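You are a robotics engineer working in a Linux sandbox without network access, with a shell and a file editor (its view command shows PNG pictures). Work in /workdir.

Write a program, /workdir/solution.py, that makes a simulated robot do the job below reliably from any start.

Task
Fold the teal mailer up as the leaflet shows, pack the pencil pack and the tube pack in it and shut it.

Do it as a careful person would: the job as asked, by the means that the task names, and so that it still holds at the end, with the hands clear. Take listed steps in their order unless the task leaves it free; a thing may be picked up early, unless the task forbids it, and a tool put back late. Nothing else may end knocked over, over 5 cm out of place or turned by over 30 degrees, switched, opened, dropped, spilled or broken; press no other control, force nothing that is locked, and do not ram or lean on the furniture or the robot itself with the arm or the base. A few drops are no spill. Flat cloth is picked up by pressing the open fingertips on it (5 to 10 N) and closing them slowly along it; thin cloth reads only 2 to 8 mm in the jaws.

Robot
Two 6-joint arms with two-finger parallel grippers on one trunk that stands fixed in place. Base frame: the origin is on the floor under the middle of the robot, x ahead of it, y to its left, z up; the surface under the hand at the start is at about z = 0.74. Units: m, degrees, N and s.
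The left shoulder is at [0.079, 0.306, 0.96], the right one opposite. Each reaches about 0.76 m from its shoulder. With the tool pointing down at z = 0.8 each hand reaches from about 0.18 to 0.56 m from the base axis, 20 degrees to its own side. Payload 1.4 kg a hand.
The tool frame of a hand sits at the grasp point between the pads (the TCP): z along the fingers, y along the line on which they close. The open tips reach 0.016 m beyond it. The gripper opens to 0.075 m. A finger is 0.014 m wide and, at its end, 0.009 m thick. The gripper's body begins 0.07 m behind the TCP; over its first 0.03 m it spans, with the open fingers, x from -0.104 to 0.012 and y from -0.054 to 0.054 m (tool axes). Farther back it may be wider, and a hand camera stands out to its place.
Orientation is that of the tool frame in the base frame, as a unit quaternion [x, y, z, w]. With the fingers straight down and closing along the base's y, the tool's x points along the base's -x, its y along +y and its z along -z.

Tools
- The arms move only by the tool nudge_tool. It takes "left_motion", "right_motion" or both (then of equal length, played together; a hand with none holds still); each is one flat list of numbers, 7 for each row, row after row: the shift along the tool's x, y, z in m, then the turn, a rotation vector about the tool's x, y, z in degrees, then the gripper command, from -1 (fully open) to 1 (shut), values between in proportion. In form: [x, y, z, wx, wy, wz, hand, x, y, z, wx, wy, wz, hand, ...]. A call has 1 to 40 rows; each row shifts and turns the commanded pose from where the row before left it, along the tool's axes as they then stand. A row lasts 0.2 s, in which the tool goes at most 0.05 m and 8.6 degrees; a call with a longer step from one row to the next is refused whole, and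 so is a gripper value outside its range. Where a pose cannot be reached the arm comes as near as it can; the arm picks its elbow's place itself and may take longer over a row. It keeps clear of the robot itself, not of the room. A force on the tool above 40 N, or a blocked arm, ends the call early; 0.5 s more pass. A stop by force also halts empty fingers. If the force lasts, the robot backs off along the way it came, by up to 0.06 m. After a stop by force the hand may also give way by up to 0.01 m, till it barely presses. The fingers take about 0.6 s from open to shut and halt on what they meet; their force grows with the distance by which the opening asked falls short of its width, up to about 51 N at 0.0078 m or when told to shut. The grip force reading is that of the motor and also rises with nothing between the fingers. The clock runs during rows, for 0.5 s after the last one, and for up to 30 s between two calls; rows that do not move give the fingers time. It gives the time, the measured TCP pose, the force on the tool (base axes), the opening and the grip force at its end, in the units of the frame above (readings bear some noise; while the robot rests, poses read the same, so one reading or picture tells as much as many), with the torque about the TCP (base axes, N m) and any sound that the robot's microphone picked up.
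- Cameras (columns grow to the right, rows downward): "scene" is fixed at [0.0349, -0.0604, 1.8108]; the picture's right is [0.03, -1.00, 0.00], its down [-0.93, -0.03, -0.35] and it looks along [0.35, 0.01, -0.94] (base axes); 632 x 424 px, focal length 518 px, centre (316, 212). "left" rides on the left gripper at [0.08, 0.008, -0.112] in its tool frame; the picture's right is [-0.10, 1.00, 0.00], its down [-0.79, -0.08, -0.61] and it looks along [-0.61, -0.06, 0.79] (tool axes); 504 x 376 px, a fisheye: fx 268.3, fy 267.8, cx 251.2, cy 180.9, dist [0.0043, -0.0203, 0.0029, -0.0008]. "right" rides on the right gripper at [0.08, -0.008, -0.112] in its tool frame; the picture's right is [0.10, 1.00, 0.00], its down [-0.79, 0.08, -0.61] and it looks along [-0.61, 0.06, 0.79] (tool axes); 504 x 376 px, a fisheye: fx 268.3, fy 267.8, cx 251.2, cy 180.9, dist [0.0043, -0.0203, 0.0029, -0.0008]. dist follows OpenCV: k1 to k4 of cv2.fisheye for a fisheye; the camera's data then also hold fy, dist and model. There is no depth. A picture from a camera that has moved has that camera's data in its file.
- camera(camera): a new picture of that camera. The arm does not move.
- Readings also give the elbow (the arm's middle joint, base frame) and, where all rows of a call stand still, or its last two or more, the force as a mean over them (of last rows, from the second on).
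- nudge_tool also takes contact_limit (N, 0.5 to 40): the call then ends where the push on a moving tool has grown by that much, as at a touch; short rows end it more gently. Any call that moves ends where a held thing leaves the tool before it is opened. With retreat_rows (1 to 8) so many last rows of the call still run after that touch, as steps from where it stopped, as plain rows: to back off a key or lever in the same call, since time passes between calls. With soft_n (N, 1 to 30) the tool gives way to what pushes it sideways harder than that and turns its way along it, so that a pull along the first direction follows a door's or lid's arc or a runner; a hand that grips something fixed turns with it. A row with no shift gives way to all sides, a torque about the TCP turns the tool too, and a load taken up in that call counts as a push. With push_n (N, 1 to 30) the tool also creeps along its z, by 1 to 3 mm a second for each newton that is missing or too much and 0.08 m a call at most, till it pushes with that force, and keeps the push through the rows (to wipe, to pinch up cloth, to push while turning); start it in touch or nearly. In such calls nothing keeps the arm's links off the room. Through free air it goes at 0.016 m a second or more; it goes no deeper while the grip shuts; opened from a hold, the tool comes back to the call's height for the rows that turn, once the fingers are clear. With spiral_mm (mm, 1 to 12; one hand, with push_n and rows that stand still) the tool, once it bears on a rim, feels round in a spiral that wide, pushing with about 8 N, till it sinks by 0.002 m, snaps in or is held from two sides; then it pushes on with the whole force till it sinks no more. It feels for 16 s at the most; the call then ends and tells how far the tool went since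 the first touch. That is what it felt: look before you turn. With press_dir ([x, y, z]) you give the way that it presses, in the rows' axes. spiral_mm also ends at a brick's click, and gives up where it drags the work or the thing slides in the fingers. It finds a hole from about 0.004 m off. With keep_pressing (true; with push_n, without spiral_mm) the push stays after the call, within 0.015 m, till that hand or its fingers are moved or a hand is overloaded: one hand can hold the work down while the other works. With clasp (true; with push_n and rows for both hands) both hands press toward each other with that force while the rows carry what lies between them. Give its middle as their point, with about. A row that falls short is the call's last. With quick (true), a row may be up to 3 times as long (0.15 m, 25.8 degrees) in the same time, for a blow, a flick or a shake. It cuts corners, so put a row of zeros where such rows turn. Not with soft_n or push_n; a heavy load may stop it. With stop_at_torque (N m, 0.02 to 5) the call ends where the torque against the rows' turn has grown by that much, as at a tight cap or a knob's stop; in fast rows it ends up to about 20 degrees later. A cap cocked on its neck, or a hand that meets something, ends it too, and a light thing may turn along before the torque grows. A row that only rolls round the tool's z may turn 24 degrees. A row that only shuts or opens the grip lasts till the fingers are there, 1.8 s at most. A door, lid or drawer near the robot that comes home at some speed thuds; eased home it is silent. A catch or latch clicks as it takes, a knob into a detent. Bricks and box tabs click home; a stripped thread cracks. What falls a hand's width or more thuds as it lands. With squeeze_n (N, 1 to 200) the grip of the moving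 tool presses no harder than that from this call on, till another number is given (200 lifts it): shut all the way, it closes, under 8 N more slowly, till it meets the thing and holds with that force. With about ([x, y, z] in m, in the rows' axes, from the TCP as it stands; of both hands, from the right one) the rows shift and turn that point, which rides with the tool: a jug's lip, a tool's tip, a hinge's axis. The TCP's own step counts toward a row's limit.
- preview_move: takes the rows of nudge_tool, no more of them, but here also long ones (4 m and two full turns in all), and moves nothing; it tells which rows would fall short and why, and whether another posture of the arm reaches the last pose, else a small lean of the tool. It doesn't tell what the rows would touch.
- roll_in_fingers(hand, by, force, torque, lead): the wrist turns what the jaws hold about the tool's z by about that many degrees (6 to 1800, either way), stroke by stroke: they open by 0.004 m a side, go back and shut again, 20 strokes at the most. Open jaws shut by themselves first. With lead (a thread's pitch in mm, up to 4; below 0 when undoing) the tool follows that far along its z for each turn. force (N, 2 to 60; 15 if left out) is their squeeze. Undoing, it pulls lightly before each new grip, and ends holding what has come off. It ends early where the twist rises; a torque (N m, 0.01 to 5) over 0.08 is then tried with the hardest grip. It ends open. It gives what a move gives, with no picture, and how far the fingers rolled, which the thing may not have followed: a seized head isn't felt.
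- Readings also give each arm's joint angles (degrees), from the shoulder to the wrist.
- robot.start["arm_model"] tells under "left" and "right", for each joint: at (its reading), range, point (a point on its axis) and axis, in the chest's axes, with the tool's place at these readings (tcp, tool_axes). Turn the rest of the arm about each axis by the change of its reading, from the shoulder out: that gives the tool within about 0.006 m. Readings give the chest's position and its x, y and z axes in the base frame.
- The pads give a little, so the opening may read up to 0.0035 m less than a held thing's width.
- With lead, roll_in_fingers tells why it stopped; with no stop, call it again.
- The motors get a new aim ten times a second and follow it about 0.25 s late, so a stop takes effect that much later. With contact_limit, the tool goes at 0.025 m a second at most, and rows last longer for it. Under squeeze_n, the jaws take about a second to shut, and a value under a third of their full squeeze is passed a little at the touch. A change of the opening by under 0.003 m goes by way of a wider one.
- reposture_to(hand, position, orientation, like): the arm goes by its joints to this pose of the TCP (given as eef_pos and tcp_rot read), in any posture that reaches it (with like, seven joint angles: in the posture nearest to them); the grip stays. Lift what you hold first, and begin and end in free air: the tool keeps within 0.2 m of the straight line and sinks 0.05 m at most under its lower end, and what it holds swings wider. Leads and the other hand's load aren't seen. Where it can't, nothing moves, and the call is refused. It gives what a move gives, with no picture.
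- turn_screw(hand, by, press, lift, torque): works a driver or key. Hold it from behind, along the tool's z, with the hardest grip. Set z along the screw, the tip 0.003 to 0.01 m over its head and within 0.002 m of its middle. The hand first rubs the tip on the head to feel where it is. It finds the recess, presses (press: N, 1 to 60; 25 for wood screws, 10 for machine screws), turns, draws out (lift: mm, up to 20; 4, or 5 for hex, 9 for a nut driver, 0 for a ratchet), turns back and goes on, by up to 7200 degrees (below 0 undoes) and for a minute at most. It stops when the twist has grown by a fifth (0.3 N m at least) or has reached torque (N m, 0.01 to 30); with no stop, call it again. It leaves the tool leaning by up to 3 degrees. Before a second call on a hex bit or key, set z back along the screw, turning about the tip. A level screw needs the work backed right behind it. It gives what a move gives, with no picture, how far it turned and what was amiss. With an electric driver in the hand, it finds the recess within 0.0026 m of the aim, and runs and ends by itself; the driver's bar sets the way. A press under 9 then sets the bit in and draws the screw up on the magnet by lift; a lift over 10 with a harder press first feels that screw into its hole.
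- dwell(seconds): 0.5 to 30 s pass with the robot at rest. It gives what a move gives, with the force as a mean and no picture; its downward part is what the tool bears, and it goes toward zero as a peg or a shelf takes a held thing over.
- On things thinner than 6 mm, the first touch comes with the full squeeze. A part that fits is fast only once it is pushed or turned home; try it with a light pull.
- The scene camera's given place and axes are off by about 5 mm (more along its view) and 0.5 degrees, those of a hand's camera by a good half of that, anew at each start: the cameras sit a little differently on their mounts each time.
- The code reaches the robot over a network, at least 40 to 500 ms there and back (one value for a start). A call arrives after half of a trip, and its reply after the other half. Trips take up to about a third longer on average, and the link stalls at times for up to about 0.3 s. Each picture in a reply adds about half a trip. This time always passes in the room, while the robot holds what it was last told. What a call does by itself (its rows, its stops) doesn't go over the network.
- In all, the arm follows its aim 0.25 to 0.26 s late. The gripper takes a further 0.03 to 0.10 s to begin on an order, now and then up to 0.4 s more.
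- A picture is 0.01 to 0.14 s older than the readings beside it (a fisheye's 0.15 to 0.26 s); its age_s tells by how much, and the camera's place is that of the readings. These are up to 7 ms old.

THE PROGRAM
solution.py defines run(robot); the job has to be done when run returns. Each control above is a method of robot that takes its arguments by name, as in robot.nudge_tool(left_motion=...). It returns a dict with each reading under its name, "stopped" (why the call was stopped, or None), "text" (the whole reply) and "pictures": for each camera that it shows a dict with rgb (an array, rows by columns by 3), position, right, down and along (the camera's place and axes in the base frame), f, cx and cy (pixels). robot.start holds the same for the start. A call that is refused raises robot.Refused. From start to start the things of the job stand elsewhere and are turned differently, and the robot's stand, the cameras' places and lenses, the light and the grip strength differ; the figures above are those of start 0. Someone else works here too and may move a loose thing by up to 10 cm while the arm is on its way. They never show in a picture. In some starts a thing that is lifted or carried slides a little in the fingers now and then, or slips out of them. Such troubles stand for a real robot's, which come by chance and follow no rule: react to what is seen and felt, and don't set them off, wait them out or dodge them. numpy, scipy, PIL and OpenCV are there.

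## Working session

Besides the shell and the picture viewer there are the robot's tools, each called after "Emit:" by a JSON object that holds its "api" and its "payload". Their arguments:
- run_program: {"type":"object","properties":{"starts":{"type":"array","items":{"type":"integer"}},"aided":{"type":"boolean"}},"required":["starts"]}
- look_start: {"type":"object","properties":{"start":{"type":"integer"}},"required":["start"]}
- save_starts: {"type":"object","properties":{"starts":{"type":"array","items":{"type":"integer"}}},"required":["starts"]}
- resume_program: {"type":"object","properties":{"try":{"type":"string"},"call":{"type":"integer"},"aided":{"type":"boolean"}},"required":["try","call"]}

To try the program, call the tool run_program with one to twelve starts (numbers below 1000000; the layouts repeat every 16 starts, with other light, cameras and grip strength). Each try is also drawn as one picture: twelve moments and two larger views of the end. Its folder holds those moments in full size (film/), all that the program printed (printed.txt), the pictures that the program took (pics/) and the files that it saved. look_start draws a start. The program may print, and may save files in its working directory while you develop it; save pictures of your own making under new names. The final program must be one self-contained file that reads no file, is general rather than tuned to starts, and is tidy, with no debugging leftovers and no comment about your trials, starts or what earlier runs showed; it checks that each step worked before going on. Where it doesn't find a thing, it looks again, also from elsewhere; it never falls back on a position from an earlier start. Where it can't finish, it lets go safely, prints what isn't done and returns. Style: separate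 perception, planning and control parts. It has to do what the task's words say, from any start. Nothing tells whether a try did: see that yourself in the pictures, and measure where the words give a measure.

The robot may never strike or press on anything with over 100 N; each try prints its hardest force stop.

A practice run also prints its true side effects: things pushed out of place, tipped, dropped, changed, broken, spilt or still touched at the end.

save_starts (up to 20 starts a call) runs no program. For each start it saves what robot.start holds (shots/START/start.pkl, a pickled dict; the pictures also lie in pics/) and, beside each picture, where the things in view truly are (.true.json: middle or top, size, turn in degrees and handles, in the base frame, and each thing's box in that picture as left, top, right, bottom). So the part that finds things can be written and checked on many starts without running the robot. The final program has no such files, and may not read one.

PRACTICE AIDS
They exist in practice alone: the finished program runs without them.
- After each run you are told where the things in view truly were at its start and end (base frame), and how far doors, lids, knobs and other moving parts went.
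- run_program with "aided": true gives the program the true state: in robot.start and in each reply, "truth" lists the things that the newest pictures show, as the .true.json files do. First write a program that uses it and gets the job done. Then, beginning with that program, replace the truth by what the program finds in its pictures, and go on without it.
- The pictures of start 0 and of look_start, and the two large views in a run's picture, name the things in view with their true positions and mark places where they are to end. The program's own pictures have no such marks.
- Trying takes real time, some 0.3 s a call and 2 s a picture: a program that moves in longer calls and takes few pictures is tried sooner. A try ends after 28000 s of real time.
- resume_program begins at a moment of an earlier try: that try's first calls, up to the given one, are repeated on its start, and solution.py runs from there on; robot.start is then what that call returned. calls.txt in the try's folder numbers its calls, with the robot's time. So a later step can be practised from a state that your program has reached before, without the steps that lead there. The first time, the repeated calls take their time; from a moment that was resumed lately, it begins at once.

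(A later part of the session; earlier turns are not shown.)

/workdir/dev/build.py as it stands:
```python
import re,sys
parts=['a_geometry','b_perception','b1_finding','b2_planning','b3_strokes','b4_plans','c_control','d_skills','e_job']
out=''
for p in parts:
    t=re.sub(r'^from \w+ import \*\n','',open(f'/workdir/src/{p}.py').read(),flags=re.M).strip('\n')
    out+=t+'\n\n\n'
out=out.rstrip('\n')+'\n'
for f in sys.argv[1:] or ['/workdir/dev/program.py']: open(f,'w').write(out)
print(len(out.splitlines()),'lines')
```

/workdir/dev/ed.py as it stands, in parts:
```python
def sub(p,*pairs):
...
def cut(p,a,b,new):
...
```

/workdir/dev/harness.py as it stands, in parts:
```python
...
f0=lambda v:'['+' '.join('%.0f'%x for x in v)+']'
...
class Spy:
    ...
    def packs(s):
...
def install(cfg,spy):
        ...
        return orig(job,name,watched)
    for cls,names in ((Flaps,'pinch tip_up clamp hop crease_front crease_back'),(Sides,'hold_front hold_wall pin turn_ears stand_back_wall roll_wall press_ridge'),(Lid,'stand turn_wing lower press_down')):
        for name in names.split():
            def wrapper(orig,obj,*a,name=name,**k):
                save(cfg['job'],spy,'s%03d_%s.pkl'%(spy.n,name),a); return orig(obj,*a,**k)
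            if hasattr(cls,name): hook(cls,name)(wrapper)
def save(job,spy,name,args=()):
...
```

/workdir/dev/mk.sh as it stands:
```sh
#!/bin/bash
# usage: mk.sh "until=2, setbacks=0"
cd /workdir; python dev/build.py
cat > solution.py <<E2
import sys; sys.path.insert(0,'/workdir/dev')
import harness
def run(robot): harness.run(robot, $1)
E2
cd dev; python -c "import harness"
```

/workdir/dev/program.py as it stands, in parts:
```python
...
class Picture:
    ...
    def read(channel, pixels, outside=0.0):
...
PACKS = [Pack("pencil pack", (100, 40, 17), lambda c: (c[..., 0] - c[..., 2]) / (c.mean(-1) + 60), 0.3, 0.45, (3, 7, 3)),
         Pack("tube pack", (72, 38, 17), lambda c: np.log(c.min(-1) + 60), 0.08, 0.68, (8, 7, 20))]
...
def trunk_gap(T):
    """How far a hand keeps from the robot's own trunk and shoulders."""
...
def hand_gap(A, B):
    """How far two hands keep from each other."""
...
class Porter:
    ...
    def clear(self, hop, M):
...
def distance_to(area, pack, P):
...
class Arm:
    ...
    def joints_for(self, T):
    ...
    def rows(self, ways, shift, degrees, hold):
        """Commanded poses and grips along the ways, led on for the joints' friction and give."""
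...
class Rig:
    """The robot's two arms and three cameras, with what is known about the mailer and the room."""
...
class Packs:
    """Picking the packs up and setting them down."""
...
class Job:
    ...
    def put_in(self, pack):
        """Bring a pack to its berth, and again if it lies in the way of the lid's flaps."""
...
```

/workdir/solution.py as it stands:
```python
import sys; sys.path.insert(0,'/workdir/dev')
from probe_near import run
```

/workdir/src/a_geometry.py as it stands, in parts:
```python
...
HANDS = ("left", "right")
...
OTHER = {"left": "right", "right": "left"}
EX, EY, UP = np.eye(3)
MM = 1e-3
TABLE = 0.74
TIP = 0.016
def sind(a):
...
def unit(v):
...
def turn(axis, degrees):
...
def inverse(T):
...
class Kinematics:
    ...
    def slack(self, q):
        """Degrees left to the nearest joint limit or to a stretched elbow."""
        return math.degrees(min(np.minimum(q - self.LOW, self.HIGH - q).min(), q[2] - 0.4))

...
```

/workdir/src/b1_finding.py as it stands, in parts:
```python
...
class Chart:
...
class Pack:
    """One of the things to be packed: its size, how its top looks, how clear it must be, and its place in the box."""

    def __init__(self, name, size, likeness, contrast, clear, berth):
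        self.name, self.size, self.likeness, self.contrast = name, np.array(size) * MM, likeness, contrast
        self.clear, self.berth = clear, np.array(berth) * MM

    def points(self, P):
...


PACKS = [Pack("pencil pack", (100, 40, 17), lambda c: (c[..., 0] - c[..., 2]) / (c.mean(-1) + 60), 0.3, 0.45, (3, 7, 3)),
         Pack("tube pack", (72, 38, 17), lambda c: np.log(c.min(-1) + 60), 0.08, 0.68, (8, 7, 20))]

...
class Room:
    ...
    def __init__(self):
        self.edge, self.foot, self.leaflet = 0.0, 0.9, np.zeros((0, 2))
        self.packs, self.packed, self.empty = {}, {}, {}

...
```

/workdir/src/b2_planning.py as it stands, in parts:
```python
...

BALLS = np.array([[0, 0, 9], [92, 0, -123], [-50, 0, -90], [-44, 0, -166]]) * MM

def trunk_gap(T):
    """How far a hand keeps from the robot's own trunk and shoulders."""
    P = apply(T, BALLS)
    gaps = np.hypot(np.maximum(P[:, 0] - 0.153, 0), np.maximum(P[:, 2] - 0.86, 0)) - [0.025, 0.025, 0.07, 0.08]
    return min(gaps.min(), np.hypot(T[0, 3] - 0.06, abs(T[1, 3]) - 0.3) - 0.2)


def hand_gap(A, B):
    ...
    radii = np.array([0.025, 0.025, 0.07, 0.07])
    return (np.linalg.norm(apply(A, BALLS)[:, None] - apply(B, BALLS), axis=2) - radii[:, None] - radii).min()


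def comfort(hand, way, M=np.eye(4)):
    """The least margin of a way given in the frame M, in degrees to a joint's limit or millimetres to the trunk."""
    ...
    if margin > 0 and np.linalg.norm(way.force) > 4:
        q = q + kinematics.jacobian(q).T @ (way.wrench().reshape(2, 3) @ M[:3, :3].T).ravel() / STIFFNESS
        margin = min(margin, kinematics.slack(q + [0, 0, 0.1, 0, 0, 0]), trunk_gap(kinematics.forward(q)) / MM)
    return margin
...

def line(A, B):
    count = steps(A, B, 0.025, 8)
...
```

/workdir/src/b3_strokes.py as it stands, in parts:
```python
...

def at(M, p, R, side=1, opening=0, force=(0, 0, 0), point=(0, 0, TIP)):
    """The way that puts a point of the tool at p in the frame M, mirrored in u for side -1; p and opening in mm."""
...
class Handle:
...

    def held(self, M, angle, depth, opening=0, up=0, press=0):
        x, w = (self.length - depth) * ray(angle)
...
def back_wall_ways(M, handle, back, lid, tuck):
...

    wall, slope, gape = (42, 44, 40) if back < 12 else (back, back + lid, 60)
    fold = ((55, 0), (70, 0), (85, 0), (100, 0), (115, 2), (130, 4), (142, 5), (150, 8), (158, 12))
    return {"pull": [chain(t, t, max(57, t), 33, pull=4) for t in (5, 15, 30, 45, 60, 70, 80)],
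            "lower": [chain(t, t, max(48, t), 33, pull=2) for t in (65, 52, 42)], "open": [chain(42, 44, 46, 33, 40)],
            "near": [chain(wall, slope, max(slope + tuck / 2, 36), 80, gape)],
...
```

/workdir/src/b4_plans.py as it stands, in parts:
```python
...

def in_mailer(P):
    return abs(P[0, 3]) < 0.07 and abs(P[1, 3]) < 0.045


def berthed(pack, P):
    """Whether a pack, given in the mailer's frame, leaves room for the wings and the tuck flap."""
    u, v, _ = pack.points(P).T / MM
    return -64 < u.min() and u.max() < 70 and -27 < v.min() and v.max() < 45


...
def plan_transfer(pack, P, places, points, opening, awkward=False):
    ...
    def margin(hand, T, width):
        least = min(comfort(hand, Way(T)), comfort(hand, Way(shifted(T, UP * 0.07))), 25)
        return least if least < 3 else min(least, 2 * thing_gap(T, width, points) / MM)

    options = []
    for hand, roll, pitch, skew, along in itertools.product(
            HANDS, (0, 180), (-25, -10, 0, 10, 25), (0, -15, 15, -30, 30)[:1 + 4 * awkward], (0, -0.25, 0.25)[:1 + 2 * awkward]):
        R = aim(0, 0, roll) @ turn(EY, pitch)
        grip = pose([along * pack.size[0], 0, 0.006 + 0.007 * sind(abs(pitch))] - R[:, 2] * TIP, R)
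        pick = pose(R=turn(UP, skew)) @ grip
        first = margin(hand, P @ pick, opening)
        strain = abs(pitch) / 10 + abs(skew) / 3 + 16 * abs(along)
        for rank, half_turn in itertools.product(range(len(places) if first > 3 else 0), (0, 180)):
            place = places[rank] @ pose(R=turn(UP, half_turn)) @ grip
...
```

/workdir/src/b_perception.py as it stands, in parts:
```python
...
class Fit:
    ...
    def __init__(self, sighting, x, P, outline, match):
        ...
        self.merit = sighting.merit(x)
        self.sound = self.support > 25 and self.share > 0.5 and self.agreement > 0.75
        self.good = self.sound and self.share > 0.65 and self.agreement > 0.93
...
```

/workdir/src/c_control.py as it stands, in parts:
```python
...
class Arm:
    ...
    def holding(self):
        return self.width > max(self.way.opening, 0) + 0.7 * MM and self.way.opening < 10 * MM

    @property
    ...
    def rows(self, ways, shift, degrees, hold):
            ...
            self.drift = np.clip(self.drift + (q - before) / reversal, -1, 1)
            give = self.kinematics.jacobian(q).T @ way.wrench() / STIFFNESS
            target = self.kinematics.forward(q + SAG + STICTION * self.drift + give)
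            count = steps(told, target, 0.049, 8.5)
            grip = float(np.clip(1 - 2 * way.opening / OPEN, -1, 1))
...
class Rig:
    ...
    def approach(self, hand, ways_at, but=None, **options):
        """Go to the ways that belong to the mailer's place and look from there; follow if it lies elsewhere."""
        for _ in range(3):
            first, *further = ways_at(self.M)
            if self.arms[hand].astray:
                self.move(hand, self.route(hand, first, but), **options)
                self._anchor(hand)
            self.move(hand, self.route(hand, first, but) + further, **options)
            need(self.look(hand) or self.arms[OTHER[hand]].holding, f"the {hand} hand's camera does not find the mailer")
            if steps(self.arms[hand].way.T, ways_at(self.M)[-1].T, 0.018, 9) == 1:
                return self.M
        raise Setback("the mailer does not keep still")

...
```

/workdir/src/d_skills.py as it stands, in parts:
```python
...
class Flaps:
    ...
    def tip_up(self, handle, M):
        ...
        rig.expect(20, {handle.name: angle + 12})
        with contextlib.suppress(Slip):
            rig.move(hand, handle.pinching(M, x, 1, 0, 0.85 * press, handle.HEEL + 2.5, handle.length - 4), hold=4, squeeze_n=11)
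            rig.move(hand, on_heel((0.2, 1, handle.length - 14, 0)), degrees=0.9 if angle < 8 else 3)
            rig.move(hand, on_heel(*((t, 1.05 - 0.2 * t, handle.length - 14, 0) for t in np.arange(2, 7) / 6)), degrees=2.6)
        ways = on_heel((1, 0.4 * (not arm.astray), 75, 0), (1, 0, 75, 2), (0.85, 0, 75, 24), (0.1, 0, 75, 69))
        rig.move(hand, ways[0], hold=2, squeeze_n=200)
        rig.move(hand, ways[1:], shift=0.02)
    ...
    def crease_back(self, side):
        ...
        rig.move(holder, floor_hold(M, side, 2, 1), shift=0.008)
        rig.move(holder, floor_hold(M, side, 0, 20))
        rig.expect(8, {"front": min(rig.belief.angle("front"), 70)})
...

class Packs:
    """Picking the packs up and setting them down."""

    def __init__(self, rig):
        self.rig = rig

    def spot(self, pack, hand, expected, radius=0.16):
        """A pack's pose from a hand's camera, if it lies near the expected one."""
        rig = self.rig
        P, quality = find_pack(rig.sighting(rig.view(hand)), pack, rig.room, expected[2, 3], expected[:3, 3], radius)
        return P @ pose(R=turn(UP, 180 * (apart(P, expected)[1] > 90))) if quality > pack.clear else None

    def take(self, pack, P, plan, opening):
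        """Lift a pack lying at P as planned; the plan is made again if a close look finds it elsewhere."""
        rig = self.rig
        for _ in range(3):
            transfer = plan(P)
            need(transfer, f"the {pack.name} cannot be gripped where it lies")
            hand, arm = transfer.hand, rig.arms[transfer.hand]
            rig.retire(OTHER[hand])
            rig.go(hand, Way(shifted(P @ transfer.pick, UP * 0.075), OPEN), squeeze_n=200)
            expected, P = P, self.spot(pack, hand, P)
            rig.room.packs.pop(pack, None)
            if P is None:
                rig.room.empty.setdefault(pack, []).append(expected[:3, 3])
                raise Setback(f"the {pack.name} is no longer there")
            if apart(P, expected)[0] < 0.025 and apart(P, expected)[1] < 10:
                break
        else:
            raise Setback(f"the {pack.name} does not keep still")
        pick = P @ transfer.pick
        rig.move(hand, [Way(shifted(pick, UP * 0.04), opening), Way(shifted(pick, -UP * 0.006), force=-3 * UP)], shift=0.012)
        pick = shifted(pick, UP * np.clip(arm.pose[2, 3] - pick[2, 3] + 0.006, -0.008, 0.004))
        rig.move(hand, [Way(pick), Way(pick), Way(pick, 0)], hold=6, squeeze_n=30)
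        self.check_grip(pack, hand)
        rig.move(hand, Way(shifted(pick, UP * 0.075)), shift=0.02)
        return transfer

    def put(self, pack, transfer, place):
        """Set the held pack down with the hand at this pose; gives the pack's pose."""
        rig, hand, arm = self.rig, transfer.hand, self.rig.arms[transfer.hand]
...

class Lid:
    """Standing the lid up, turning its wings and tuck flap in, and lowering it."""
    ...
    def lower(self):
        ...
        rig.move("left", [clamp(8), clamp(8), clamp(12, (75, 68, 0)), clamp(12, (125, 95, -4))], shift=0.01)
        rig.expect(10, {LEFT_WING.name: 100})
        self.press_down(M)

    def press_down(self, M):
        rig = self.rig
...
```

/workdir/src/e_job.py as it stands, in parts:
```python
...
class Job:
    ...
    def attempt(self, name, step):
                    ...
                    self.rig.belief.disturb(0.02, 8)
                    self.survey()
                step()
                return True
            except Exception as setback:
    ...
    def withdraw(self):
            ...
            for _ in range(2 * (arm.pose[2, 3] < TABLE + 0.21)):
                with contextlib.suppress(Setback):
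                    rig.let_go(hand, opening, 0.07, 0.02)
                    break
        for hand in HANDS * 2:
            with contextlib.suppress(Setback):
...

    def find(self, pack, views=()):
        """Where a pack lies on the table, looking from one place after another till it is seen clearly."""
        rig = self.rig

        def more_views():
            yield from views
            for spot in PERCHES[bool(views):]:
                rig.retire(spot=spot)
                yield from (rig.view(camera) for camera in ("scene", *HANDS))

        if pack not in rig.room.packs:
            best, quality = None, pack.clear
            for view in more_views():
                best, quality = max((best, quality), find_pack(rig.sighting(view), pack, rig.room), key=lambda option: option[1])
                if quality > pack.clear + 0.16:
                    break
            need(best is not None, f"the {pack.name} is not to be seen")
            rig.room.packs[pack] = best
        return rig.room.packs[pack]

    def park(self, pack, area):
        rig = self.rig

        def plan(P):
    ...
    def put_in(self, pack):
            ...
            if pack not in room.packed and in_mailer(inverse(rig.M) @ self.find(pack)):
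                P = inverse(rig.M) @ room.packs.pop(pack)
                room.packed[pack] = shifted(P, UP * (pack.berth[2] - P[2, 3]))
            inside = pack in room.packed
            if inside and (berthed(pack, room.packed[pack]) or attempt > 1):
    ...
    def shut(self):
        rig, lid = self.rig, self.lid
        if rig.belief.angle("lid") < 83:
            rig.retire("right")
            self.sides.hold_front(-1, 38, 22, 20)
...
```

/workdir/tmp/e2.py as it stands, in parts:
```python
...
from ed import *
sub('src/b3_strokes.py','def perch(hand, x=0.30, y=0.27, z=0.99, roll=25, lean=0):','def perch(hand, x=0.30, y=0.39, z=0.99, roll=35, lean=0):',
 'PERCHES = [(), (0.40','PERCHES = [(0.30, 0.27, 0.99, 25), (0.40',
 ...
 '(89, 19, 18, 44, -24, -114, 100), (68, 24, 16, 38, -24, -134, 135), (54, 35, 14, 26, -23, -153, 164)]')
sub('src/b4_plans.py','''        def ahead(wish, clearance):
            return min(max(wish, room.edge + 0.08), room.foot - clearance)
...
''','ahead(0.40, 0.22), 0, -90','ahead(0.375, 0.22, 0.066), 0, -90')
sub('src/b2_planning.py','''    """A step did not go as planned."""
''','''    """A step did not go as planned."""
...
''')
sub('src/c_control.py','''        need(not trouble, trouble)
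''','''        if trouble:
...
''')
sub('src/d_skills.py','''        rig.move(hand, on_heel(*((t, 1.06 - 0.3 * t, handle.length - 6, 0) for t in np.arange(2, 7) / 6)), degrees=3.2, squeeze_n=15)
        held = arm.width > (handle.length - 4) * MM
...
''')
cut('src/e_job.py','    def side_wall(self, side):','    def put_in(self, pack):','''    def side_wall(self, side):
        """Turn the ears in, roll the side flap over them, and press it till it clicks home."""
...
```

```bash
cd /workdir; cp -r src old/src_078; cat dev/ed.py; cat > /tmp/e1.py <<'E'
import sys; sys.path.insert(0,'/workdir/dev')
from ed import *
S='/workdir/src/'
sub(S+'a_geometry.py','q[2] - 0.4))','q[2] - 0.5))')
sub(S+'b_perception.py','self.sound = self.support > 25 and self.share > 0.5 and self.agreement > 0.75',
 'self.sound = self.support > 25 and self.agreement > 0.75 and self.share > (0.35 if self.agreement > 0.95 else 0.5)')
sub(S+'b1_finding.py','''    """One of the things to be packed: its size, how its top looks, how clear it must be, and its place in the box."""

    def __init__(self, name, size, likeness, contrast, clear, berth):
        self.name, self.size, self.likeness, self.contrast = name, np.array(size) * MM, likeness, contrast
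        self.clear, self.berth = clear, np.array(berth) * MM
''','''    """A thing to be packed: its size, how its top looks, from what clearness on it may be or is there, and its place in the box."""

    def __init__(self, name, size, likeness, contrast, faint, clear, berth):
        self.name, self.size, self.likeness, self.contrast = name, np.array(size) * MM, likeness, contrast
        self.faint, self.clear, self.berth = faint, clear, np.array(berth) * MM
''','0.3, 0.45, (3, 7, 3))','0.3, 0.16, 0.6, (3, 4, 3))','0.08, 0.68, (8, 7, 20))','0.08, 0.5, 0.84, (8, 4, 20))',
'self.packs, self.packed, self.empty = {}, {}, {}','self.packs, self.packed, self.hints, self.empty = {}, {}, {}, {}')
sub(S+'b2_planning.py','''    P = apply(T, BALLS)
    gaps = np.hypot(np.maximum(P[:, 0] - 0.153, 0), np.maximum(P[:, 2] - 0.86, 0)) - [0.025, 0.025, 0.07, 0.08]
    return min(gaps.min(), np.hypot(T[0, 3] - 0.06, abs(T[1, 3]) - 0.3) - 0.2)
''','''    P = apply(T, BALLS)
    gaps = np.hypot(np.maximum(P[:, 0] - 0.153, 0), np.maximum(P[:, 2] - 0.86, 0)) - [0.025, 0.025, 0.07, 0.08, 0.025, 0.025]
    return min(gaps.min(), (np.hypot(P[:2, 0] - 0.06, abs(P[:2, 1]) - 0.3) - [0.13, 0.08]).min())
''','''[-44, 0, -166]]) * MM''','''[-44, 0, -166], [0, 55, -35], [0, -55, -35]]) * MM''',
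'''    return (np.linalg.norm(apply(A, BALLS)[:, None] - apply(B, BALLS), axis=2) - radii[:, None] - radii).min()''',
'''    return (np.linalg.norm(apply(A, BALLS[:4])[:, None] - apply(B, BALLS[:4]), axis=2) - radii[:, None] - radii).min()''',
'''        q = q + kinematics.jacobian(q).T @ (way.wrench().reshape(2, 3) @ M[:3, :3].T).ravel() / STIFFNESS
''','''        q = q + give(kinematics, q, (way.wrench().reshape(2, 3) @ M[:3, :3].T).ravel())
''','[0, 0, 0.1, 0, 0, 0]','[0, 0, 0.2, 0, 0, 0]',
'''def comfort(hand, way''','''def give(kinematics, q, wrench):
    """How far the soft joints must be led on to exert a wrench, but no farther than the arm takes for being blocked."""
    J = kinematics.jacobian(q)
    lead = J.T @ wrench / STIFFNESS
    shift, angle = np.linalg.norm((J @ lead).reshape(2, 3), axis=1)
    return lead / max(1, shift / 0.11, np.degrees(angle) / 21)


def comfort(hand, way''',
'''def line(A, B):''','''def drawn_in(hand, T, lift):
    """T raised, and drawn toward the shoulder or away from it as far as the arm needs."""
    home = unit((KINEMATICS[hand].shoulder - T[:3, 3]) * [1, 1, 0])
    options = [shifted(T, UP * lift + home * inward) for inward in (0, 0.02, -0.02, 0.04)]
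    return max(options, key=lambda S: min(comfort(hand, Way(S)), 15))


def line(A, B):''')
sub(S+'b3_strokes.py','''def at(M, p, R''','''def lookout(hand, spot):
    """Open jaws over a spot, which the hand's camera then sees clear of the fingers."""
    home = unit((KINEMATICS[hand].shoulder - spot) * [1, 1, 0])
    attitudes = [turn(np.cross(UP, home), lean) @ aim(0, 0, roll) for lean in (0, 20, -20) for roll in range(0, 360, 45)]
    return max((Way(pose(spot - 0.14 * R[:, 2], R), OPEN) for R in attitudes), key=lambda way: min(comfort(hand, way), 25))


def at(M, p, R''',
'''    def held(self, M, angle''','''    def tipped(self, M, T):
        """The share of a pinch's lift by which a hand has tipped."""
        x, _, w = T[:3, 2] @ (M @ self.frame)[:3, :3]
        return float(np.clip((3.5 - np.degrees(np.arctan2(-x, -w))) / (self.lift + 3.5), 0, 1))

    def held(self, M, angle''',
'''    wall, slope, gape = (42, 44, 40) if back < 12 else (back, back + lid, 60)
''','''    wall, slope = (42, 44) if back < 12 else (back, back + lid)
    gape = 40 if back < 12 and tuck < 40 else 60
''','"open": [chain(42, 44, 46, 33, 40)]','"open": [chain(42, 44, 46, 33, gape)]')
open(S+'b3_strokes.py','a').write('''

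def beside_lid(M):
    """Open jaws beside the box, their camera low enough to see a gap under the lid."""
    return at(M, (160, 0, 80), aim(28, 0, 0), 1, 75)


def square_ways(M, out, up=0, push=0):
    """A shut fingertip before the front wall and one behind the back wall."""
    return {HAND_AT[side]: at(M, (0, -side * (62 + out), 44 + up), aim(30, -side * 18, 0), side, 0, (0, side * push, 0)) for side in (1, -1)}
''')
sub(S+'c_control.py','''            give = self.kinematics.jacobian(q).T @ way.wrench() / STIFFNESS
            target = self.kinematics.forward(q + SAG + STICTION * self.drift + give)
''','''            target = self.kinematics.forward(q + SAG + STICTION * self.drift + give(self.kinematics, q, way.wrench()))
''','''        return self.width > max(self.way.opening, 0) + 0.7 * MM and self.way.opening < 10 * MM
''','''        clamping = self.width > max(self.way.opening, 0) + 0.7 * MM and self.way.opening < 10 * MM
        return clamping or np.linalg.norm(self.way.force) > 3
''')
sub(S+'d_skills.py','''        with contextlib.suppress(Slip):
            rig.move(hand, handle.pinching(M, x, 1, 0, 0.85 * press, handle.HEEL + 2.5, handle.length - 4), hold=4, squeeze_n=11)
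            rig.move(hand, on_heel((0.2, 1, handle.length - 14, 0)), degrees=0.9 if angle < 8 else 3)
''','''        with contextlib.suppress(Setback):
            rig.move(hand, handle.pinching(M, x, 1, 0, 0.85 * press, handle.HEEL + 2.5, handle.length - 4), hold=7, squeeze_n=7.5)
            rig.move(hand, on_heel((0.2, 1, handle.length - 14, 0)), degrees=0.9 if angle < 8 else 3, squeeze_n=11)
''','''        ways = on_heel((1, 0.4 * (not arm.astray), 75, 0), (1, 0, 75, 2), (0.85, 0, 75, 24), (0.1, 0, 75, 69))
''','''        lift, share = (handle.tipped(M, arm.pose), 0) if arm.astray else (1, 0.4)
        ways = on_heel((lift, share, 75, 0), (lift, 0, 75, 2), (0.85 * lift, 0, 75, 24), (0.1 * lift, 0, 75, 69))
''','floor_hold(M, side, 0, 20)','floor_hold(M, side, 0, 17)')
cut(S+'d_skills.py','class Packs:','class Lid:','''class Packs:
    """Looking at the packs from close by, picking them up and setting them down."""

    LOW, OVER_WALL = 0.03, 0.076

    def __init__(self, rig):
        self.rig = rig

    def spot(self, pack, hand, expected, radius=0.16):
        """A pack's pose from a hand's camera, if it lies near the expected one, be it higher or lower."""
        rig = self.rig
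        sighting, best, quality = rig.sighting(rig.view(hand)), None, pack.faint
        for base in sorted(TABLE + np.array([0.001, 0.02, 0.04]), key=lambda base: abs(base - expected[2, 3])):
            P, found = find_pack(sighting, pack, rig.room, base, expected[:3, 3], radius)
            if found > quality:
                best, quality = P @ pose(R=turn(UP, 180 * (apart(P, expected)[1] > 90))), found + 0.03
            if quality > pack.clear:
                break
        return best

    def inspect(self, pack, P):
        """Look from above whether a pack lies about here, and note what is seen."""
        rig = self.rig
        hand = "left" if P[1, 3] > 0 else "right"
        rig.retire(OTHER[hand])
        rig.go(hand, lookout(hand, P[:3, 3]), squeeze_n=200)
        seen = self.spot(pack, hand, P)
        if seen is None:
            rig.room.empty.setdefault(pack, []).append(P[:3, 3])
        else:
            rig.room.packs[pack] = seen

    def take(self, pack, P, plan, opening):
        """Grip a pack lying at P as planned; the plan is made again if a close look finds it elsewhere."""
        rig, room = self.rig, self.rig.room
        for _ in range(4):
            transfer = plan(P)
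            need(transfer, f"the {pack.name} cannot be gripped where it lies")
            hand, arm = transfer.hand, rig.arms[transfer.hand]
            rig.retire(OTHER[hand])
            rig.go(hand, Way(drawn_in(hand, P @ transfer.pick, 0.075), OPEN), squeeze_n=200)
            expected, P = P, self.spot(pack, hand, P)
            room.packs.pop(pack, None)
            room.hints[pack] = expected if P is None else P
            need(P is not None, f"the {pack.name} is no longer there")
            if apart(P, expected)[0] < 0.025 and apart(P, expected)[1] < 10 and comfort(hand, Way(P @ transfer.pick)) > 0:
                break
        else:
            raise Setback(f"the {pack.name} does not keep still")
        pick = P @ transfer.pick
        rig.move(hand, [Way(shifted(pick, UP * 0.035), opening), Way(pick)], shift=0.012)
        if P[2, 3] < TABLE + 0.01:
            rig.move(hand, Way(shifted(pick, -UP * 0.006), force=-3 * UP), shift=0.006)
            pick = shifted(pick, UP * np.clip(arm.pose[2, 3] - pick[2, 3] + 0.006, -0.008, 0.004))
        rig.move(hand, [Way(pick), Way(pick), Way(pick, 0)], hold=6, squeeze_n=30)
        if abs(arm.width - pack.size[2]) < 5 * MM:
            self.topple(hand)
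        elif not self.holds(pack, hand):
            room.empty.setdefault(pack, []).append(P[:3, 3])
        need(self.holds(pack, hand), f"the {pack.name} is not in the jaws")
        return transfer

    def topple(self, hand):
        """Push over a pack that stands on its narrow side between the jaws, away from the mailer."""
        T = shifted(self.rig.arms[hand].way.T, UP * 0.022)
        away = T[:3, 1] * np.sign(T[:3, 1] @ (T[:3, 3] - self.rig.M[:3, 3]))
        self.rig.move(hand, [Way(T, 0.04), Way(shifted(T, away * 0.01), OPEN), Way(shifted(T, away * 0.055))], shift=0.008, squeeze_n=200)

    def holds(self, pack, hand):
        return abs(self.rig.arms[hand].width - pack.size[1] + 2 * MM) < 6 * MM

    @contextlib.contextmanager
    def carrying(self, pack, transfer):
        """After a setback, a pack still held is set down; either way it is next looked for below the hand."""
        rig = self.rig
        try:
            yield
        except Setback:
            held = rig.arms[transfer.hand].pose @ inverse(transfer.grip)
            P = rig.room.hints[pack] = table_pose(*held[:2, 3], yaw_of(held))
            rig.room.packs.pop(pack, None)
            if self.holds(pack, transfer.hand):
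                if in_mailer(inverse(rig.M) @ P, 0.08):
                    P = rig.M @ pose(pack.berth, turn(UP, 180 * (apart(P, rig.M)[1] > 90)))
                self.put(pack, transfer, P @ transfer.grip)
            raise
        rig.room.hints.pop(pack)

    def put(self, pack, transfer, place):
        """Set the held pack down with the hand at this pose; gives the pack's pose."""
        rig, hand, arm = self.rig, transfer.hand, self.rig.arms[transfer.hand]
        ups = (max(arm.way.T[2, 3] - place[2, 3], 0.02), 0.012)
        rig.move(hand, [Way(shifted(place, UP * up)) for up in ups] + [Way(place, force=-3 * UP)], shift=0.012)
        need(self.holds(pack, hand), f"the {pack.name} is no longer in the jaws")
        here, slack = arm.pose, pack.size[1] + 0.009
        rig.move(hand, [Way(here)] + [Way(here, slack) for _ in range(4)] + [Way(shifted(here, UP * 0.045)),
                        Way(drawn_in(hand, here, 0.065)), Way(drawn_in(hand, here, 0.085), OPEN)], shift=0.02, squeeze_n=200)
        Q = here @ inverse(transfer.grip)
        return pose([*Q[:2, 3], (place @ inverse(transfer.grip))[2, 3]], turn(UP, yaw_of(Q)))

    def lift(self, transfer, height):
        """Bring the held pack's bottom to this height over the table, or at least clear of what it lay on."""
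        T = self.rig.arms[transfer.hand].way.T
        lift = max(TABLE + height - (T @ inverse(transfer.grip))[2, 3], 0.012)
        self.rig.move(transfer.hand, Way(drawn_in(transfer.hand, T, lift)), shift=0.015)

    def set_aside(self, pack, P, plan):
        rig = self.rig
        transfer = self.take(pack, P, plan, 0.07)
        with self.carrying(pack, transfer):
            self.lift(transfer, self.LOW)
            rig.move(transfer.hand, rig.route(transfer.hand, Way(shifted(transfer.place, UP * self.LOW))), shift=0.03)
            rig.room.packs[pack] = self.put(pack, transfer, transfer.place)

    def ways_in(self, hand, over):
        """Low over the table to beside the mailer, and then just clear of its wall."""
        rig = self.rig
        outward = rig.M[:3, 0] * np.sign(rig.M[:3, 0] @ (rig.arms[hand].way.T[:3, 3] - rig.M[:3, 3]))
        for distance in (0.175, 0.21, 0.25):
            high = Way(shifted(over, outward * distance))
            low = Way(shifted(high.T, UP * (self.LOW - self.OVER_WALL)))
            if least_comfort(hand, [low, high]) > 3 and thing_gap(low.T, 0.04, rig.belief.points()) > 0.012:
                with contextlib.suppress(Setback):
                    return rig.route(hand, low) + [high, Way(over)]
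        return rig.route(hand, Way(over))

    def stow(self, pack, P, plan, opening):
        """Move a pack into the mailer, which is looked at again from just above, and see where it has come to lie."""
        rig, room = self.rig, self.rig.room
        transfer = self.take(pack, P, plan, opening)
        hand, place = transfer.hand, inverse(rig.M) @ transfer.place
        with self.carrying(pack, transfer):
            if in_mailer(inverse(rig.M) @ room.hints[pack], 0.06):
                self.lift(transfer, self.OVER_WALL)
            else:
                self.lift(transfer, self.LOW)
                rig.move(hand, self.ways_in(hand, rig.M @ shifted(place, UP * (self.OVER_WALL - pack.berth[2]))), shift=0.03)
            room.packs[pack] = rig.arms[hand].pose @ inverse(transfer.grip)
            rig.look(hand)
            del room.packs[pack]
            expected = self.put(pack, transfer, rig.M @ place)
        seen = self.spot(pack, hand, expected, 0.09)
        room.packed[pack] = inverse(rig.M) @ (expected if seen is None else seen)


''')
open(S+'d_skills.py','a').write('''
    def is_shut(self):
        """Look from the side whether the lid lies on the box, stands ajar or has sprung open."""
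        rig = self.rig
        rig.retire("left")
        rig.go("right", beside_lid(rig.M), squeeze_n=200)
        rig.choose("right", *({"lid": lid, "tuck": tuck} for lid, tuck in ((90, 89), (76, 101), (58, 70), (36, 65))))
        return rig.belief.angle("lid") > 83

    def square(self):
        """Press the front wall, which the tuck flap has pushed out a little, back against the box."""
        rig = self.rig
        M = rig.M
        for hand, way in square_ways(M, 20, 50).items():
            rig.go(hand, way)
        for keys, shift in ((((20,),), 0.015), (((4,), (0, 0, 5)), 0.005), (((4,), (20,), (20, 50)), 0.015)):
            ways = [square_ways(M, *key) for key in keys]
            rig.move_together({hand: [way[hand] for way in ways] for hand in HANDS}, shift)
        rig.expect(2, {"front": 90})
        rig.belief.disturb(5 * MM, 3)
''')
sub(S+'d_skills.py','''        rig.expect(10, {LEFT_WING.name: 100})
        self.press_down(M)
''','''        rig.expect(10, {LEFT_WING.name: 100})
        rig.expect(4, {"front": 87})
        self.press_down(M)
''')
sub(S+'b4_plans.py','''def in_mailer(P):
    return abs(P[0, 3]) < 0.07 and abs(P[1, 3]) < 0.045
''','''def in_mailer(P, margin=0.0):
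    return abs(P[0, 3]) < 0.075 + margin and abs(P[1, 3]) < 0.045 + margin / 2
''','''    u, v, _ = pack.points(P).T / MM
    return -64 < u.min() and u.max() < 70 and -27 < v.min() and v.max() < 45
''','''    u, v, w = pack.points(P).T / MM
    return -64 < u.min() and u.max() < 70 and -30 < v.min() and P[2, 3] < pack.berth[2] + 0.01
''','''        least = min(comfort(hand, Way(T)), comfort(hand, Way(shifted(T, UP * 0.07))), 25)
        return least if least < 3 else min(least, 2 * thing_gap(T, width, points) / MM)
''','''        least = min(comfort(hand, Way(T)), comfort(hand, Way(shifted(T, UP * 0.045))), 25)
        return least if least < 3 else min(least, 2 * thing_gap(T, width, points) / MM + 8)
''','''    for hand, roll, pitch, skew, along in itertools.product(
            HANDS, (0, 180), (-25, -10, 0, 10, 25), (0, -15, 15, -30, 30)[:1 + 4 * awkward], (0, -0.25, 0.25)[:1 + 2 * awkward]):
        R = aim(0, 0, roll) @ turn(EY, pitch)
        grip = pose([along * pack.size[0], 0, 0.006 + 0.007 * sind(abs(pitch))] - R[:, 2] * TIP, R)
        pick = pose(R=turn(UP, skew)) @ grip
        first = margin(hand, P @ pick, opening)
        strain = abs(pitch) / 10 + abs(skew) / 3 + 16 * abs(along)
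''','''    twists = [(0, 0, 0)] + list(itertools.product((0, -15, 15, -30, 30), (0, -10, 10), (0, -0.25, 0.25)))[1:] * awkward
    for hand, roll, pitch, (skew, lean, along) in itertools.product(HANDS, (0, 180), (-40, -25, -10, 0, 10, 25), twists):
        R = aim(0, 0, roll) @ turn(EY, pitch)
        grip = pose([along * pack.size[0], 0, 0.006 + 0.007 * sind(abs(pitch))] - R[:, 2] * TIP, R)
        pick = pose(R=turn(UP, skew) @ turn(EX, lean)) @ grip
        first = margin(hand, P @ pick, opening)
        strain = abs(pitch) / 8 + abs(skew) / 3 + abs(lean) / 2 + 16 * abs(along)
''')
cut(S+'e_job.py','    def find(self, pack','    def park(','''    def find(self, pack, views=()):
        """Where a pack lies: it is looked for where it was last, then from one perch after another."""
        rig, room = self.rig, self.rig.room
        if pack not in room.packs and pack in room.hints:
            self.packs.inspect(pack, room.hints.pop(pack))
        for spot in PERCHES:
            if pack in room.packs:
                break
            if not views:
                rig.retire(spot=spot)
                views = [rig.view(camera) for camera in ("scene", *HANDS)]
            P, quality = max((find_pack(rig.sighting(view), pack, room) for view in views), key=lambda option: option[1])
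            if quality > pack.clear:
                room.packs[pack] = P
            elif quality > pack.faint:
                self.packs.inspect(pack, P)
            views = ()
        if pack not in room.packs:
            room.empty.pop(pack, None)
            raise Setback(f"the {pack.name} is not to be seen")
        return room.packs[pack]

''')
sub(S+'e_job.py','''                P = inverse(rig.M) @ room.packs.pop(pack)
                room.packed[pack] = shifted(P, UP * (pack.berth[2] - P[2, 3]))
''','''                room.packed[pack] = inverse(rig.M) @ room.packs.pop(pack)
''','''        if rig.belief.angle("lid") < 83:
            rig.retire("right")''','''        if rig.belief.angle("lid") < 65:
            rig.retire("right")''','''            self.survey()
        need(rig.belief.angle("lid") >= 83, "the lid does not stay shut")
''','''        for _ in range(3):
            if lid.is_shut():
                lid.square()
                if lid.is_shut():
                    return
            need(rig.belief.angle("lid") >= 65, "the lid has sprung open")
            rig.go("right", lid_top(rig.M, -32, 115))
            lid.press_down(rig.M)
        raise Setback("the lid does not stay shut")
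''')
E
python /tmp/e1.py && python dev/build.py && grep -n "def pack_peaks" -A8 src/b1_finding.py | head -12
```

```text
def sub(p,*pairs):
    p='/workdir/'+p; s=open(p).read()
    for a,b in zip(pairs[::2],pairs[1::2]):
        assert s.count(a)==1,(p,a,s.count(a)); s=s.replace(a,b)
    open(p,'w').write(s)
def cut(p,a,b,new):
    p='/workdir/'+p; s=open(p).read(); assert s.count(a)==1,(a,s.count(a)); i=s.index(a); j=s.index(b,i+1) if b else len(s)
    open(p,'w').write(s[:i]+new+s[j:])Traceback (most recent call last):
  File "/tmp/e1.py", line 4, in <module>
    sub(S+'a_geometry.py','q[2] - 0.4))','q[2] - 0.5))')
    ~~~^^^^^^^^^^^^^^^^^^^^^^^^^^^^^^^^^^^^^^^^^^^^^^^^^
  File "/workdir/dev/ed.py", line 2, in sub
    p='/workdir/'+p; s=open(p).read()
                       ~~~~^^^
FileNotFoundError: [Errno 2] No such file or directory: '/workdir//workdir/src/a_geometry.py'
```

```bash
cd /workdir; sed -i "s#S='/workdir/src/'#S='src/'#; s#np.array(\[0.001, 0.02, 0.04\])#np.array([0.002, 0.02, 0.04])#" /tmp/e1.py; python /tmp/e1.py && python dev/build.py && (time timeout 560 sh -c 'python dev/t_plan.py 0 1 2 3 4 5 6 7 > /tmp/p0.txt 2>&1 & python dev/t_plan.py 8 9 10 11 12 13 14 15 > /tmp/p1.txt 2>&1; wait'); cat /tmp/p0.txt /tmp/p1.txt
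```

```text
2480 lines
0 (0.34 -0.15 -101)
   pinch tuck r s-1 a35 p0 | hold tuck r s-1 a0 p20 True 88 -> (0.39 -0.15 -101) m13 t20
      park pencil pack 3 ('left', '(0.42 0.36 180)', 25)
   pinch front r s-1 a-60 p0 | hold front r s-1 a-60 p0 True 88 -> (0.36 -0.10 -175) m11 t21
1 (0.43 0.09 -90)
   pinch front l s-1 a60 p20 | hold front r s-1 a-60 p0 True 88 -> (0.38 -0.10 -175) m7 t19
      park tube pack 2 ('right', '(0.41 -0.46 180)', 25)
2 (0.41 0.00 67)
   pinch front r s1 a60 p0 | hold front r s1 a-30 p-20 True 88 -> (0.36 0.10 -5) m18 t1
      park pencil pack 1 ('left', '(0.50 0.41 135)', 25)
      park tube pack 1 ('right', '(0.42 -0.36 180)', 25)
3 (0.35 0.00 -92)
   pinch front ear- r s-1 a8 p20 | hold front ear- l s-1 a8 p0 False 62 -> (0.39 0.00 -92) m6 t23
      park tube pack 2 ('right', '(0.50 -0.41 -135)', 25)
   pinch front r s-1 a-30 p-20 | hold front r s-1 a-60 p0 True 88 -> (0.36 -0.10 -175) m10 t24
4 (0.53 -0.04 60)
   pinch tuck r s-1 a-35 p-20 | hold tuck l s-1 a0 p0 False 62 -> (0.47 -0.07 60) m10 t21
   pinch front r s1 a60 p0 | hold front r s1 a30 p-20 True 88 -> (0.36 0.10 -5) m14 t21
5 (0.52 -0.24 157)
   pinch front r s-1 a-60 p0 | hold front r s-1 a-60 p-20 True 88 -> (0.39 -0.10 -175) m15 t1
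      park pencil pack 3 ('left', '(0.43 0.36 180)', 25)
6 (0.42 -0.02 -88)
   pinch front l s1 a60 p-20 | hold front r s-1 a-60 p0 True 88 -> (0.36 -0.10 -175) m6 t25
      park pencil pack 15 ('left', '(0.42 0.36 180)', 25)
      park tube pack 12 ('right', '(0.41 -0.46 180)', 25)
7 (0.32 0.07 -131)
   pinch front l s-1 a60 p-20 | hold front l s-1 a-30 p0 True 88 -> (0.36 -0.10 -175) m7 t20
      park pencil pack 17 ('left', '(0.42 0.36 180)', 25)
      park tube pack 1 ('right', '(0.50 -0.41 -135)', 25)
8 (0.30 -0.11 -81)
   pinch tuck r s-1 a35 p-20 | hold tuck r s-1 a0 p20 True 88 -> (0.35 -0.15 -111) m9 t14
      park pencil pack 7 ('left', '(0.42 0.36 180)', 25)
      park tube pack 2 ('right', '(0.41 -0.46 180)', 25)
   pinch front r s-1 a30 p0 | hold front r s-1 a-60 p0 True 88 -> (0.36 -0.10 -175) m16 t15
9 (0.50 0.10 -133)
   pinch front ear+ l s1 a-8 p0 | hold front ear+ l s1 a-8 p0 False 62 -> (0.47 -0.07 -148) m17 t13
      park tube pack 0 ('right', '(0.42 -0.46 180)', 25)
   pinch front r s-1 a-60 p0 | hold front l s-1 a-60 p0 True 88 -> (0.38 -0.10 -175) m27 t13
10 (0.43 0.15 -73)
   pinch front l s1 a60 p-20 | hold front l s1 a-60 p0 True 88 -> (0.36 0.10 -5) m10 t1
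      park pencil pack 25 ('left', '(0.41 0.46 180)', 25)
      park tube pack 2 ('right', '(0.41 -0.36 180)', 24)
11 (0.42 -0.10 -115)
   pinch front r s-1 a30 p-20 | hold front r s-1 a-60 p0 True 88 -> (0.37 -0.10 -175) m10 t0
12 (0.36 -0.07 -70)
   pinch front r s1 a-60 p20 | hold front r s-1 a-60 p0 True 88 -> (0.36 -0.10 -175) m6 t31
      park pencil pack 15 ('left', '(0.42 0.36 180)', 25)
13 (0.47 -0.17 135)
   pinch front r s1 a-60 p0 | hold front r s-1 a-30 p-20 True 88 -> (0.38 -0.10 -175) m15 t1
      park pencil pack 1 ('left', '(0.42 0.36 180)', 25)
14 (0.47 -0.06 139)
   pinch tuck r s1 a-35 p-20 | hold tuck r s1 a-35 p0 False 62 -> (0.43 -0.07 139) m7 t18
      park pencil pack 0 ('left', '(0.42 0.36 180)', 25)
   pinch front r s1 a-60 p0 | hold front l s-1 a-30 p-20 True 88 -> (0.36 -0.10 -175) m14 t19
15 (0.44 -0.03 108)
   pinch wing- r s1 a12 p20 | hold wing- r s1 a12 p0 False 62 -> (0.39 0.00 108) m10 t13
      park tube pack 0 ('right', '(0.50 -0.41 -135)', 25)
   pinch front l s-1 a-60 p0 | hold front l s-1 a-60 p0 True 88 -> (0.36 -0.10 -175) m19 t14
real	2m15.206s
user	3m45.875s
sys	0m0.375s
```

```bash
cd /workdir; cat > dev/t_carry.py <<'E'
import sys; sys.path.insert(0,'/workdir/dev')
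from harness import *
raw=open('/workdir/runs/078_start11/step5.pkl','rb').read()
rng=np.random.default_rng(int(sys.argv[1])); log=[]
def move_together(rig,ways,shift=.04,degrees=8,hold=0,**o):
    for h,w in ways.items():
        a=rig.arms[h]; w=w if isinstance(w,list) else [w]; rows=a.rows(w,shift,degrees,hold); a.told=rows[-1][0]
        a.q=a.joints_for(a.way.T); a.width=max(a.way.opening,.038)
        if a.way.opening==0: log.append((len(rows),max(T[2,3] for T,_ in rows),min(trunk_gap(T) for T,_ in rows)))
Rig.move_together=move_together; Rig.look=lambda r,h:True
Packs.spot=lambda s,pack,hand,e,r=0:e
for n in range(int(sys.argv[2])):
    job=pickle.loads(raw)['job']; rig=job.rig; room=rig.room; room.hints={}; room.edge=.16; pack=PACKS[n%2]; log.clear()
    while True:
        x,y=rng.uniform(.21,.66),rng.uniform(-.6,.6); P=table_pose(x,y,rng.uniform(0,360)); d=np.hypot(x-.079,abs(y)-.306)
        if d<.58 and (d>.5 or x<.28 or rng.random()<.3) and distance_to(rig.belief.points()[:,:2],pack,P)>.03 and abs(y)>.15: break
    room.packs={pack:P}; t0=time.time(); parks=[]; job.park=lambda *a,f=job.park:(parks.append(1),f(*a))
    try: job.put_in(pack); res='ok'
    except Setback as e: res='FAIL '+str(e)
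    top=max([l[1] for l in log],default=0); gap=min([l[2] for l in log],default=0)
    if res!='ok' or parks or top>.87 or gap<0 or time.time()-t0>5: print(pack.name[:3],f0([x*1e3,y*1e3,yaw_of(P)]),'d%.0f'%(d*1e3),res,'parks',len(parks),'rows',sum(l[0] for l in log),'top %.0f gap %.0f'%(top*1e3-740,gap*1e3),'%.0fs'%(time.time()-t0))
E
(python dev/t_carry.py 1 60 > /tmp/p0.txt 2>&1 & python dev/t_carry.py 2 60 > /tmp/p1.txt 2>&1; wait); cat /tmp/p0.txt /tmp/p1.txt
```

```text
pen [213 175 -101] d188 ok parks 1 rows 91 top 110 gap 30 2s
tub [623 228 -180] d550 ok parks 0 rows 44 top 141 gap 141 0s
tub [591 -451 -96] d532 ok parks 1 rows 70 top 106 gap 143 2s
pen [533 -268 48] d455 ok parks 0 rows 45 top 130 gap 143 0s
tub [636 179 -149] d572 ok parks 0 rows 63 top 213 gap 140 0s
tub [529 268 -70] d452 ok parks 0 rows 47 top 173 gap 143 0s
pen [219 -253 -79] d149 ok parks 1 rows 91 top 106 gap 34 2s
tub [219 -402 112] d170 ok parks 1 rows 79 top 106 gap 22 1s
pen [229 392 -23] d173 ok parks 1 rows 88 top 110 gap 52 1s
tub [616 258 -117] d539 ok parks 0 rows 75 top 292 gap 140 1s
pen [242 -511 25] d262 ok parks 1 rows 76 top 106 gap 26 1s
pen [622 158 -7] d562 ok parks 0 rows 52 top 219 gap 141 1s
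tub [480 274 68] d402 ok parks 0 rows 52 top 133 gap 144 1s
pen [227 242 164] d161 ok parks 1 rows 82 top 110 gap 49 1s
pen [214 393 40] d161 ok parks 1 rows 80 top 110 gap 25 1s
pen [446 -592 53] d465 ok parks 0 rows 71 top 133 gap 143 1s
pen [642 253 -94] d566 ok parks 1 rows 76 top 148 gap 73 1s
tub [648 -279 93] d569 ok parks 1 rows 78 top 190 gap 70 2s
pen [565 273 -33] d487 ok parks 0 rows 42 top 140 gap 143 0s
tub [229 240 102] d164 ok parks 0 rows 48 top 209 gap 13 0s
tub [640 -396 55] d569 ok parks 1 rows 70 top 106 gap 71 2s
tub [242 -227 -99] d181 ok parks 0 rows 35 top 138 gap 10 1s
tub [429 544 -80] d423 ok parks 0 rows 75 top 133 gap 144 1s
pen [576 501 -66] d534 ok parks 1 rows 75 top 110 gap 138 2s
pen [591 191 80] d525 ok parks 1 rows 76 top 138 gap 138 2s
tub [571 -159 -40] d514 ok parks 1 rows 70 top 106 gap 93 1s
tub [606 505 92] d564 ok parks 1 rows 74 top 129 gap 74 1s
tub [572 559 -56] d555 ok parks 1 rows 71 top 129 gap 73 1s
tub [216 488 85] d228 ok parks 1 rows 70 top 108 gap 21 2s
pen [637 437 88] d573 ok parks 1 rows 72 top 110 gap 74 1s
tub [234 -204 -92] d185 ok parks 1 rows 68 top 128 gap 31 1s
tub [582 389 -91] d510 ok parks 0 rows 52 top 174 gap 143 0s
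tub [587 197 30] d520 ok parks 1 rows 70 top 129 gap 73 1s
```

```bash
cd /workdir; cat > /tmp/e2.py <<'E'
import sys; sys.path.insert(0,'/workdir/dev')
from ed import *
cut('src/d_skills.py','        for distance in (0.175, 0.21, 0.25):','    def stow(','''        beside = [Way(shifted(over, outward * distance + UP * (self.LOW - self.OVER_WALL))) for distance in (0.175, 0.21, 0.26, 0.32)]
        beside = [way for way in beside if comfort(hand, way) > 3 and thing_gap(way.T, 0.04, rig.belief.points()) > 0.012]
        options = []
        for way in beside:
            high = Way(drawn_in(hand, beside[0].T, self.OVER_WALL - self.LOW))
            with contextlib.suppress(Setback):
                options.append(rig.route(hand, way) + [beside[0], high, Way(over)])
        return min(options or [rig.route(hand, Way(over))], key=lambda ways: max(way.T[2, 3] for way in ways) + len(ways) * 0.1 * MM)

''')
E
python /tmp/e2.py; python dev/build.py; sed -i 's/res!=.ok. or parks or top>.87/res!="ok" or top>.885/' dev/t_carry.py; (python dev/t_carry.py 1 60 > /tmp/p0.txt 2>&1 & python dev/t_carry.py 2 60 > /tmp/p1.txt 2>&1; wait); cat /tmp/p0.txt /tmp/p1.txt
cat > /tmp/t2.py <<'E'
import sys; sys.path.insert(0,'/workdir/dev')
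from harness import *
for x,y,yaw in ((.395,.025,-100),(.404,.053,-79),(.37,.03,-90),(.37,.06,-80),(.41,.04,-88),(.36,.02,-100)):
    M=table_pose(x,y,yaw)
    print(x,y,yaw,'beside %.0f'%comfort('right',beside_lid(M)),[[round(comfort(h,w)) for h,w in square_ways(M,*k).items()] for k in ((20,50),(20,),(0,0,5))],'hands %.0f'%(1e3*hand_gap(*[w.T for w in square_ways(M,0).values()])))
E
python /tmp/t2.py
```

```text
2481 lines
tub [616 258 -117] d539 ok parks 0 rows 76 top 292 gap 140 1s
pen [642 253 -94] d566 ok parks 1 rows 77 top 148 gap 73 3s
tub [648 -279 93] d569 ok parks 1 rows 79 top 190 gap 70 2s
tub [229 240 102] d164 ok parks 0 rows 46 top 173 gap 13 1s
0.395 0.025 -100 beside 53 [[55, -90], [51, -90], [43, -90]] hands 55
0.404 0.053 -79 beside 40 [[55, 15], [51, 24], [45, 24]] hands 55
0.37 0.03 -90 beside 52 [[43, 10], [36, 19], [36, 19]] hands 55
0.37 0.06 -80 beside 44 [[48, 23], [39, 32], [41, 31]] hands 55
0.41 0.04 -88 beside 49 [[55, -90], [52, -90], [45, 9]] hands 55
0.36 0.02 -100 beside 45 [[31, -90], [27, 6], [36, 9]] hands 55
```

```bash
cd /workdir; sed -i 's/aim(30, -side \* 18, 0), side/aim(30, -2 - 6 * side, 0), side/' src/b3_strokes.py; python dev/build.py; python /tmp/t2.py; grep -n "class Setback" -B2 -A8 dev/program.py | head -5; grep -n "pack.clear\|\.clear +" src/*.py
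```

```text
2481 lines
0.395 0.025 -100 beside 53 [[60, 23], [56, 30], [48, 30]] hands 9
0.404 0.053 -79 beside 40 [[65, 42], [61, 50], [55, 48]] hands 9
0.37 0.03 -90 beside 52 [[49, 39], [49, 47], [44, 45]] hands 9
0.37 0.06 -80 beside 44 [[56, 47], [55, 56], [50, 53]] hands 9
0.41 0.04 -88 beside 49 [[64, 32], [60, 39], [53, 39]] hands 9
0.36 0.02 -100 beside 45 [[38, 32], [37, 40], [41, 38]] hands 9
879-
880-
881:class Setback(Exception):
882-    """A step did not go as planned."""
883-
src/d_skills.py:279:            if quality > pack.clear:
src/e_job.py:98:            if quality > pack.clear:
```

```bash
cd /workdir; cat > /tmp/e3.py <<'E'
import sys; sys.path.insert(0,'/workdir/dev')
from ed import *
sub('src/b3_strokes.py','aim(30, -2 - 6 * side, 0)','aim(42, -2 - 6 * side, 0)')
sub('src/d_skills.py','''    def __init__(self, rig):
        self.rig = rig

    def stand(self):''','''    def __init__(self, rig):
        self.rig, self.squared = rig, False

    def stand(self):''','''        rig = self.rig
        M = rig.M
        for hand, way in square_ways''','''        rig, M, self.squared = self.rig, self.rig.M, True
        for hand, way in square_ways''')
cut('src/e_job.py','''        for _ in range(3):
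            if lid.is_shut():''','''        raise Setback("the lid does not stay shut")''','''        for _ in range(5):
            if not lid.is_shut():
                need(rig.belief.angle("lid") >= 65, "the lid has sprung open")
                rig.go("right", lid_top(rig.M, -32, 115))
                lid.press_down(rig.M)
            elif lid.squared:
                return
            else:
                lid.square()
''')
sub('dev/harness.py',"(Lid,'stand turn_wing lower press_down')","(Packs,'take'),(Lid,'stand turn_wing lower press_down square')",
"save(cfg['job'],spy,'s%03d_%s.pkl'%(spy.n,name),a)","save(cfg['job'],spy,'s%03d_%s.pkl'%(spy.n,name),[x for x in a if not callable(x)])")
E
python /tmp/e3.py; dev/mk.sh "setbacks=4"; python /tmp/t2.py | head -3
```

```text
2481 lines
0.395 0.025 -100 beside 53 [[47, 31], [44, 38], [36, 38]] hands 22
0.404 0.053 -79 beside 40 [[55, 50], [52, 50], [47, 48]] hands 22
0.37 0.03 -90 beside 52 [[43, 48], [40, 48], [33, 46]] hands 22
```

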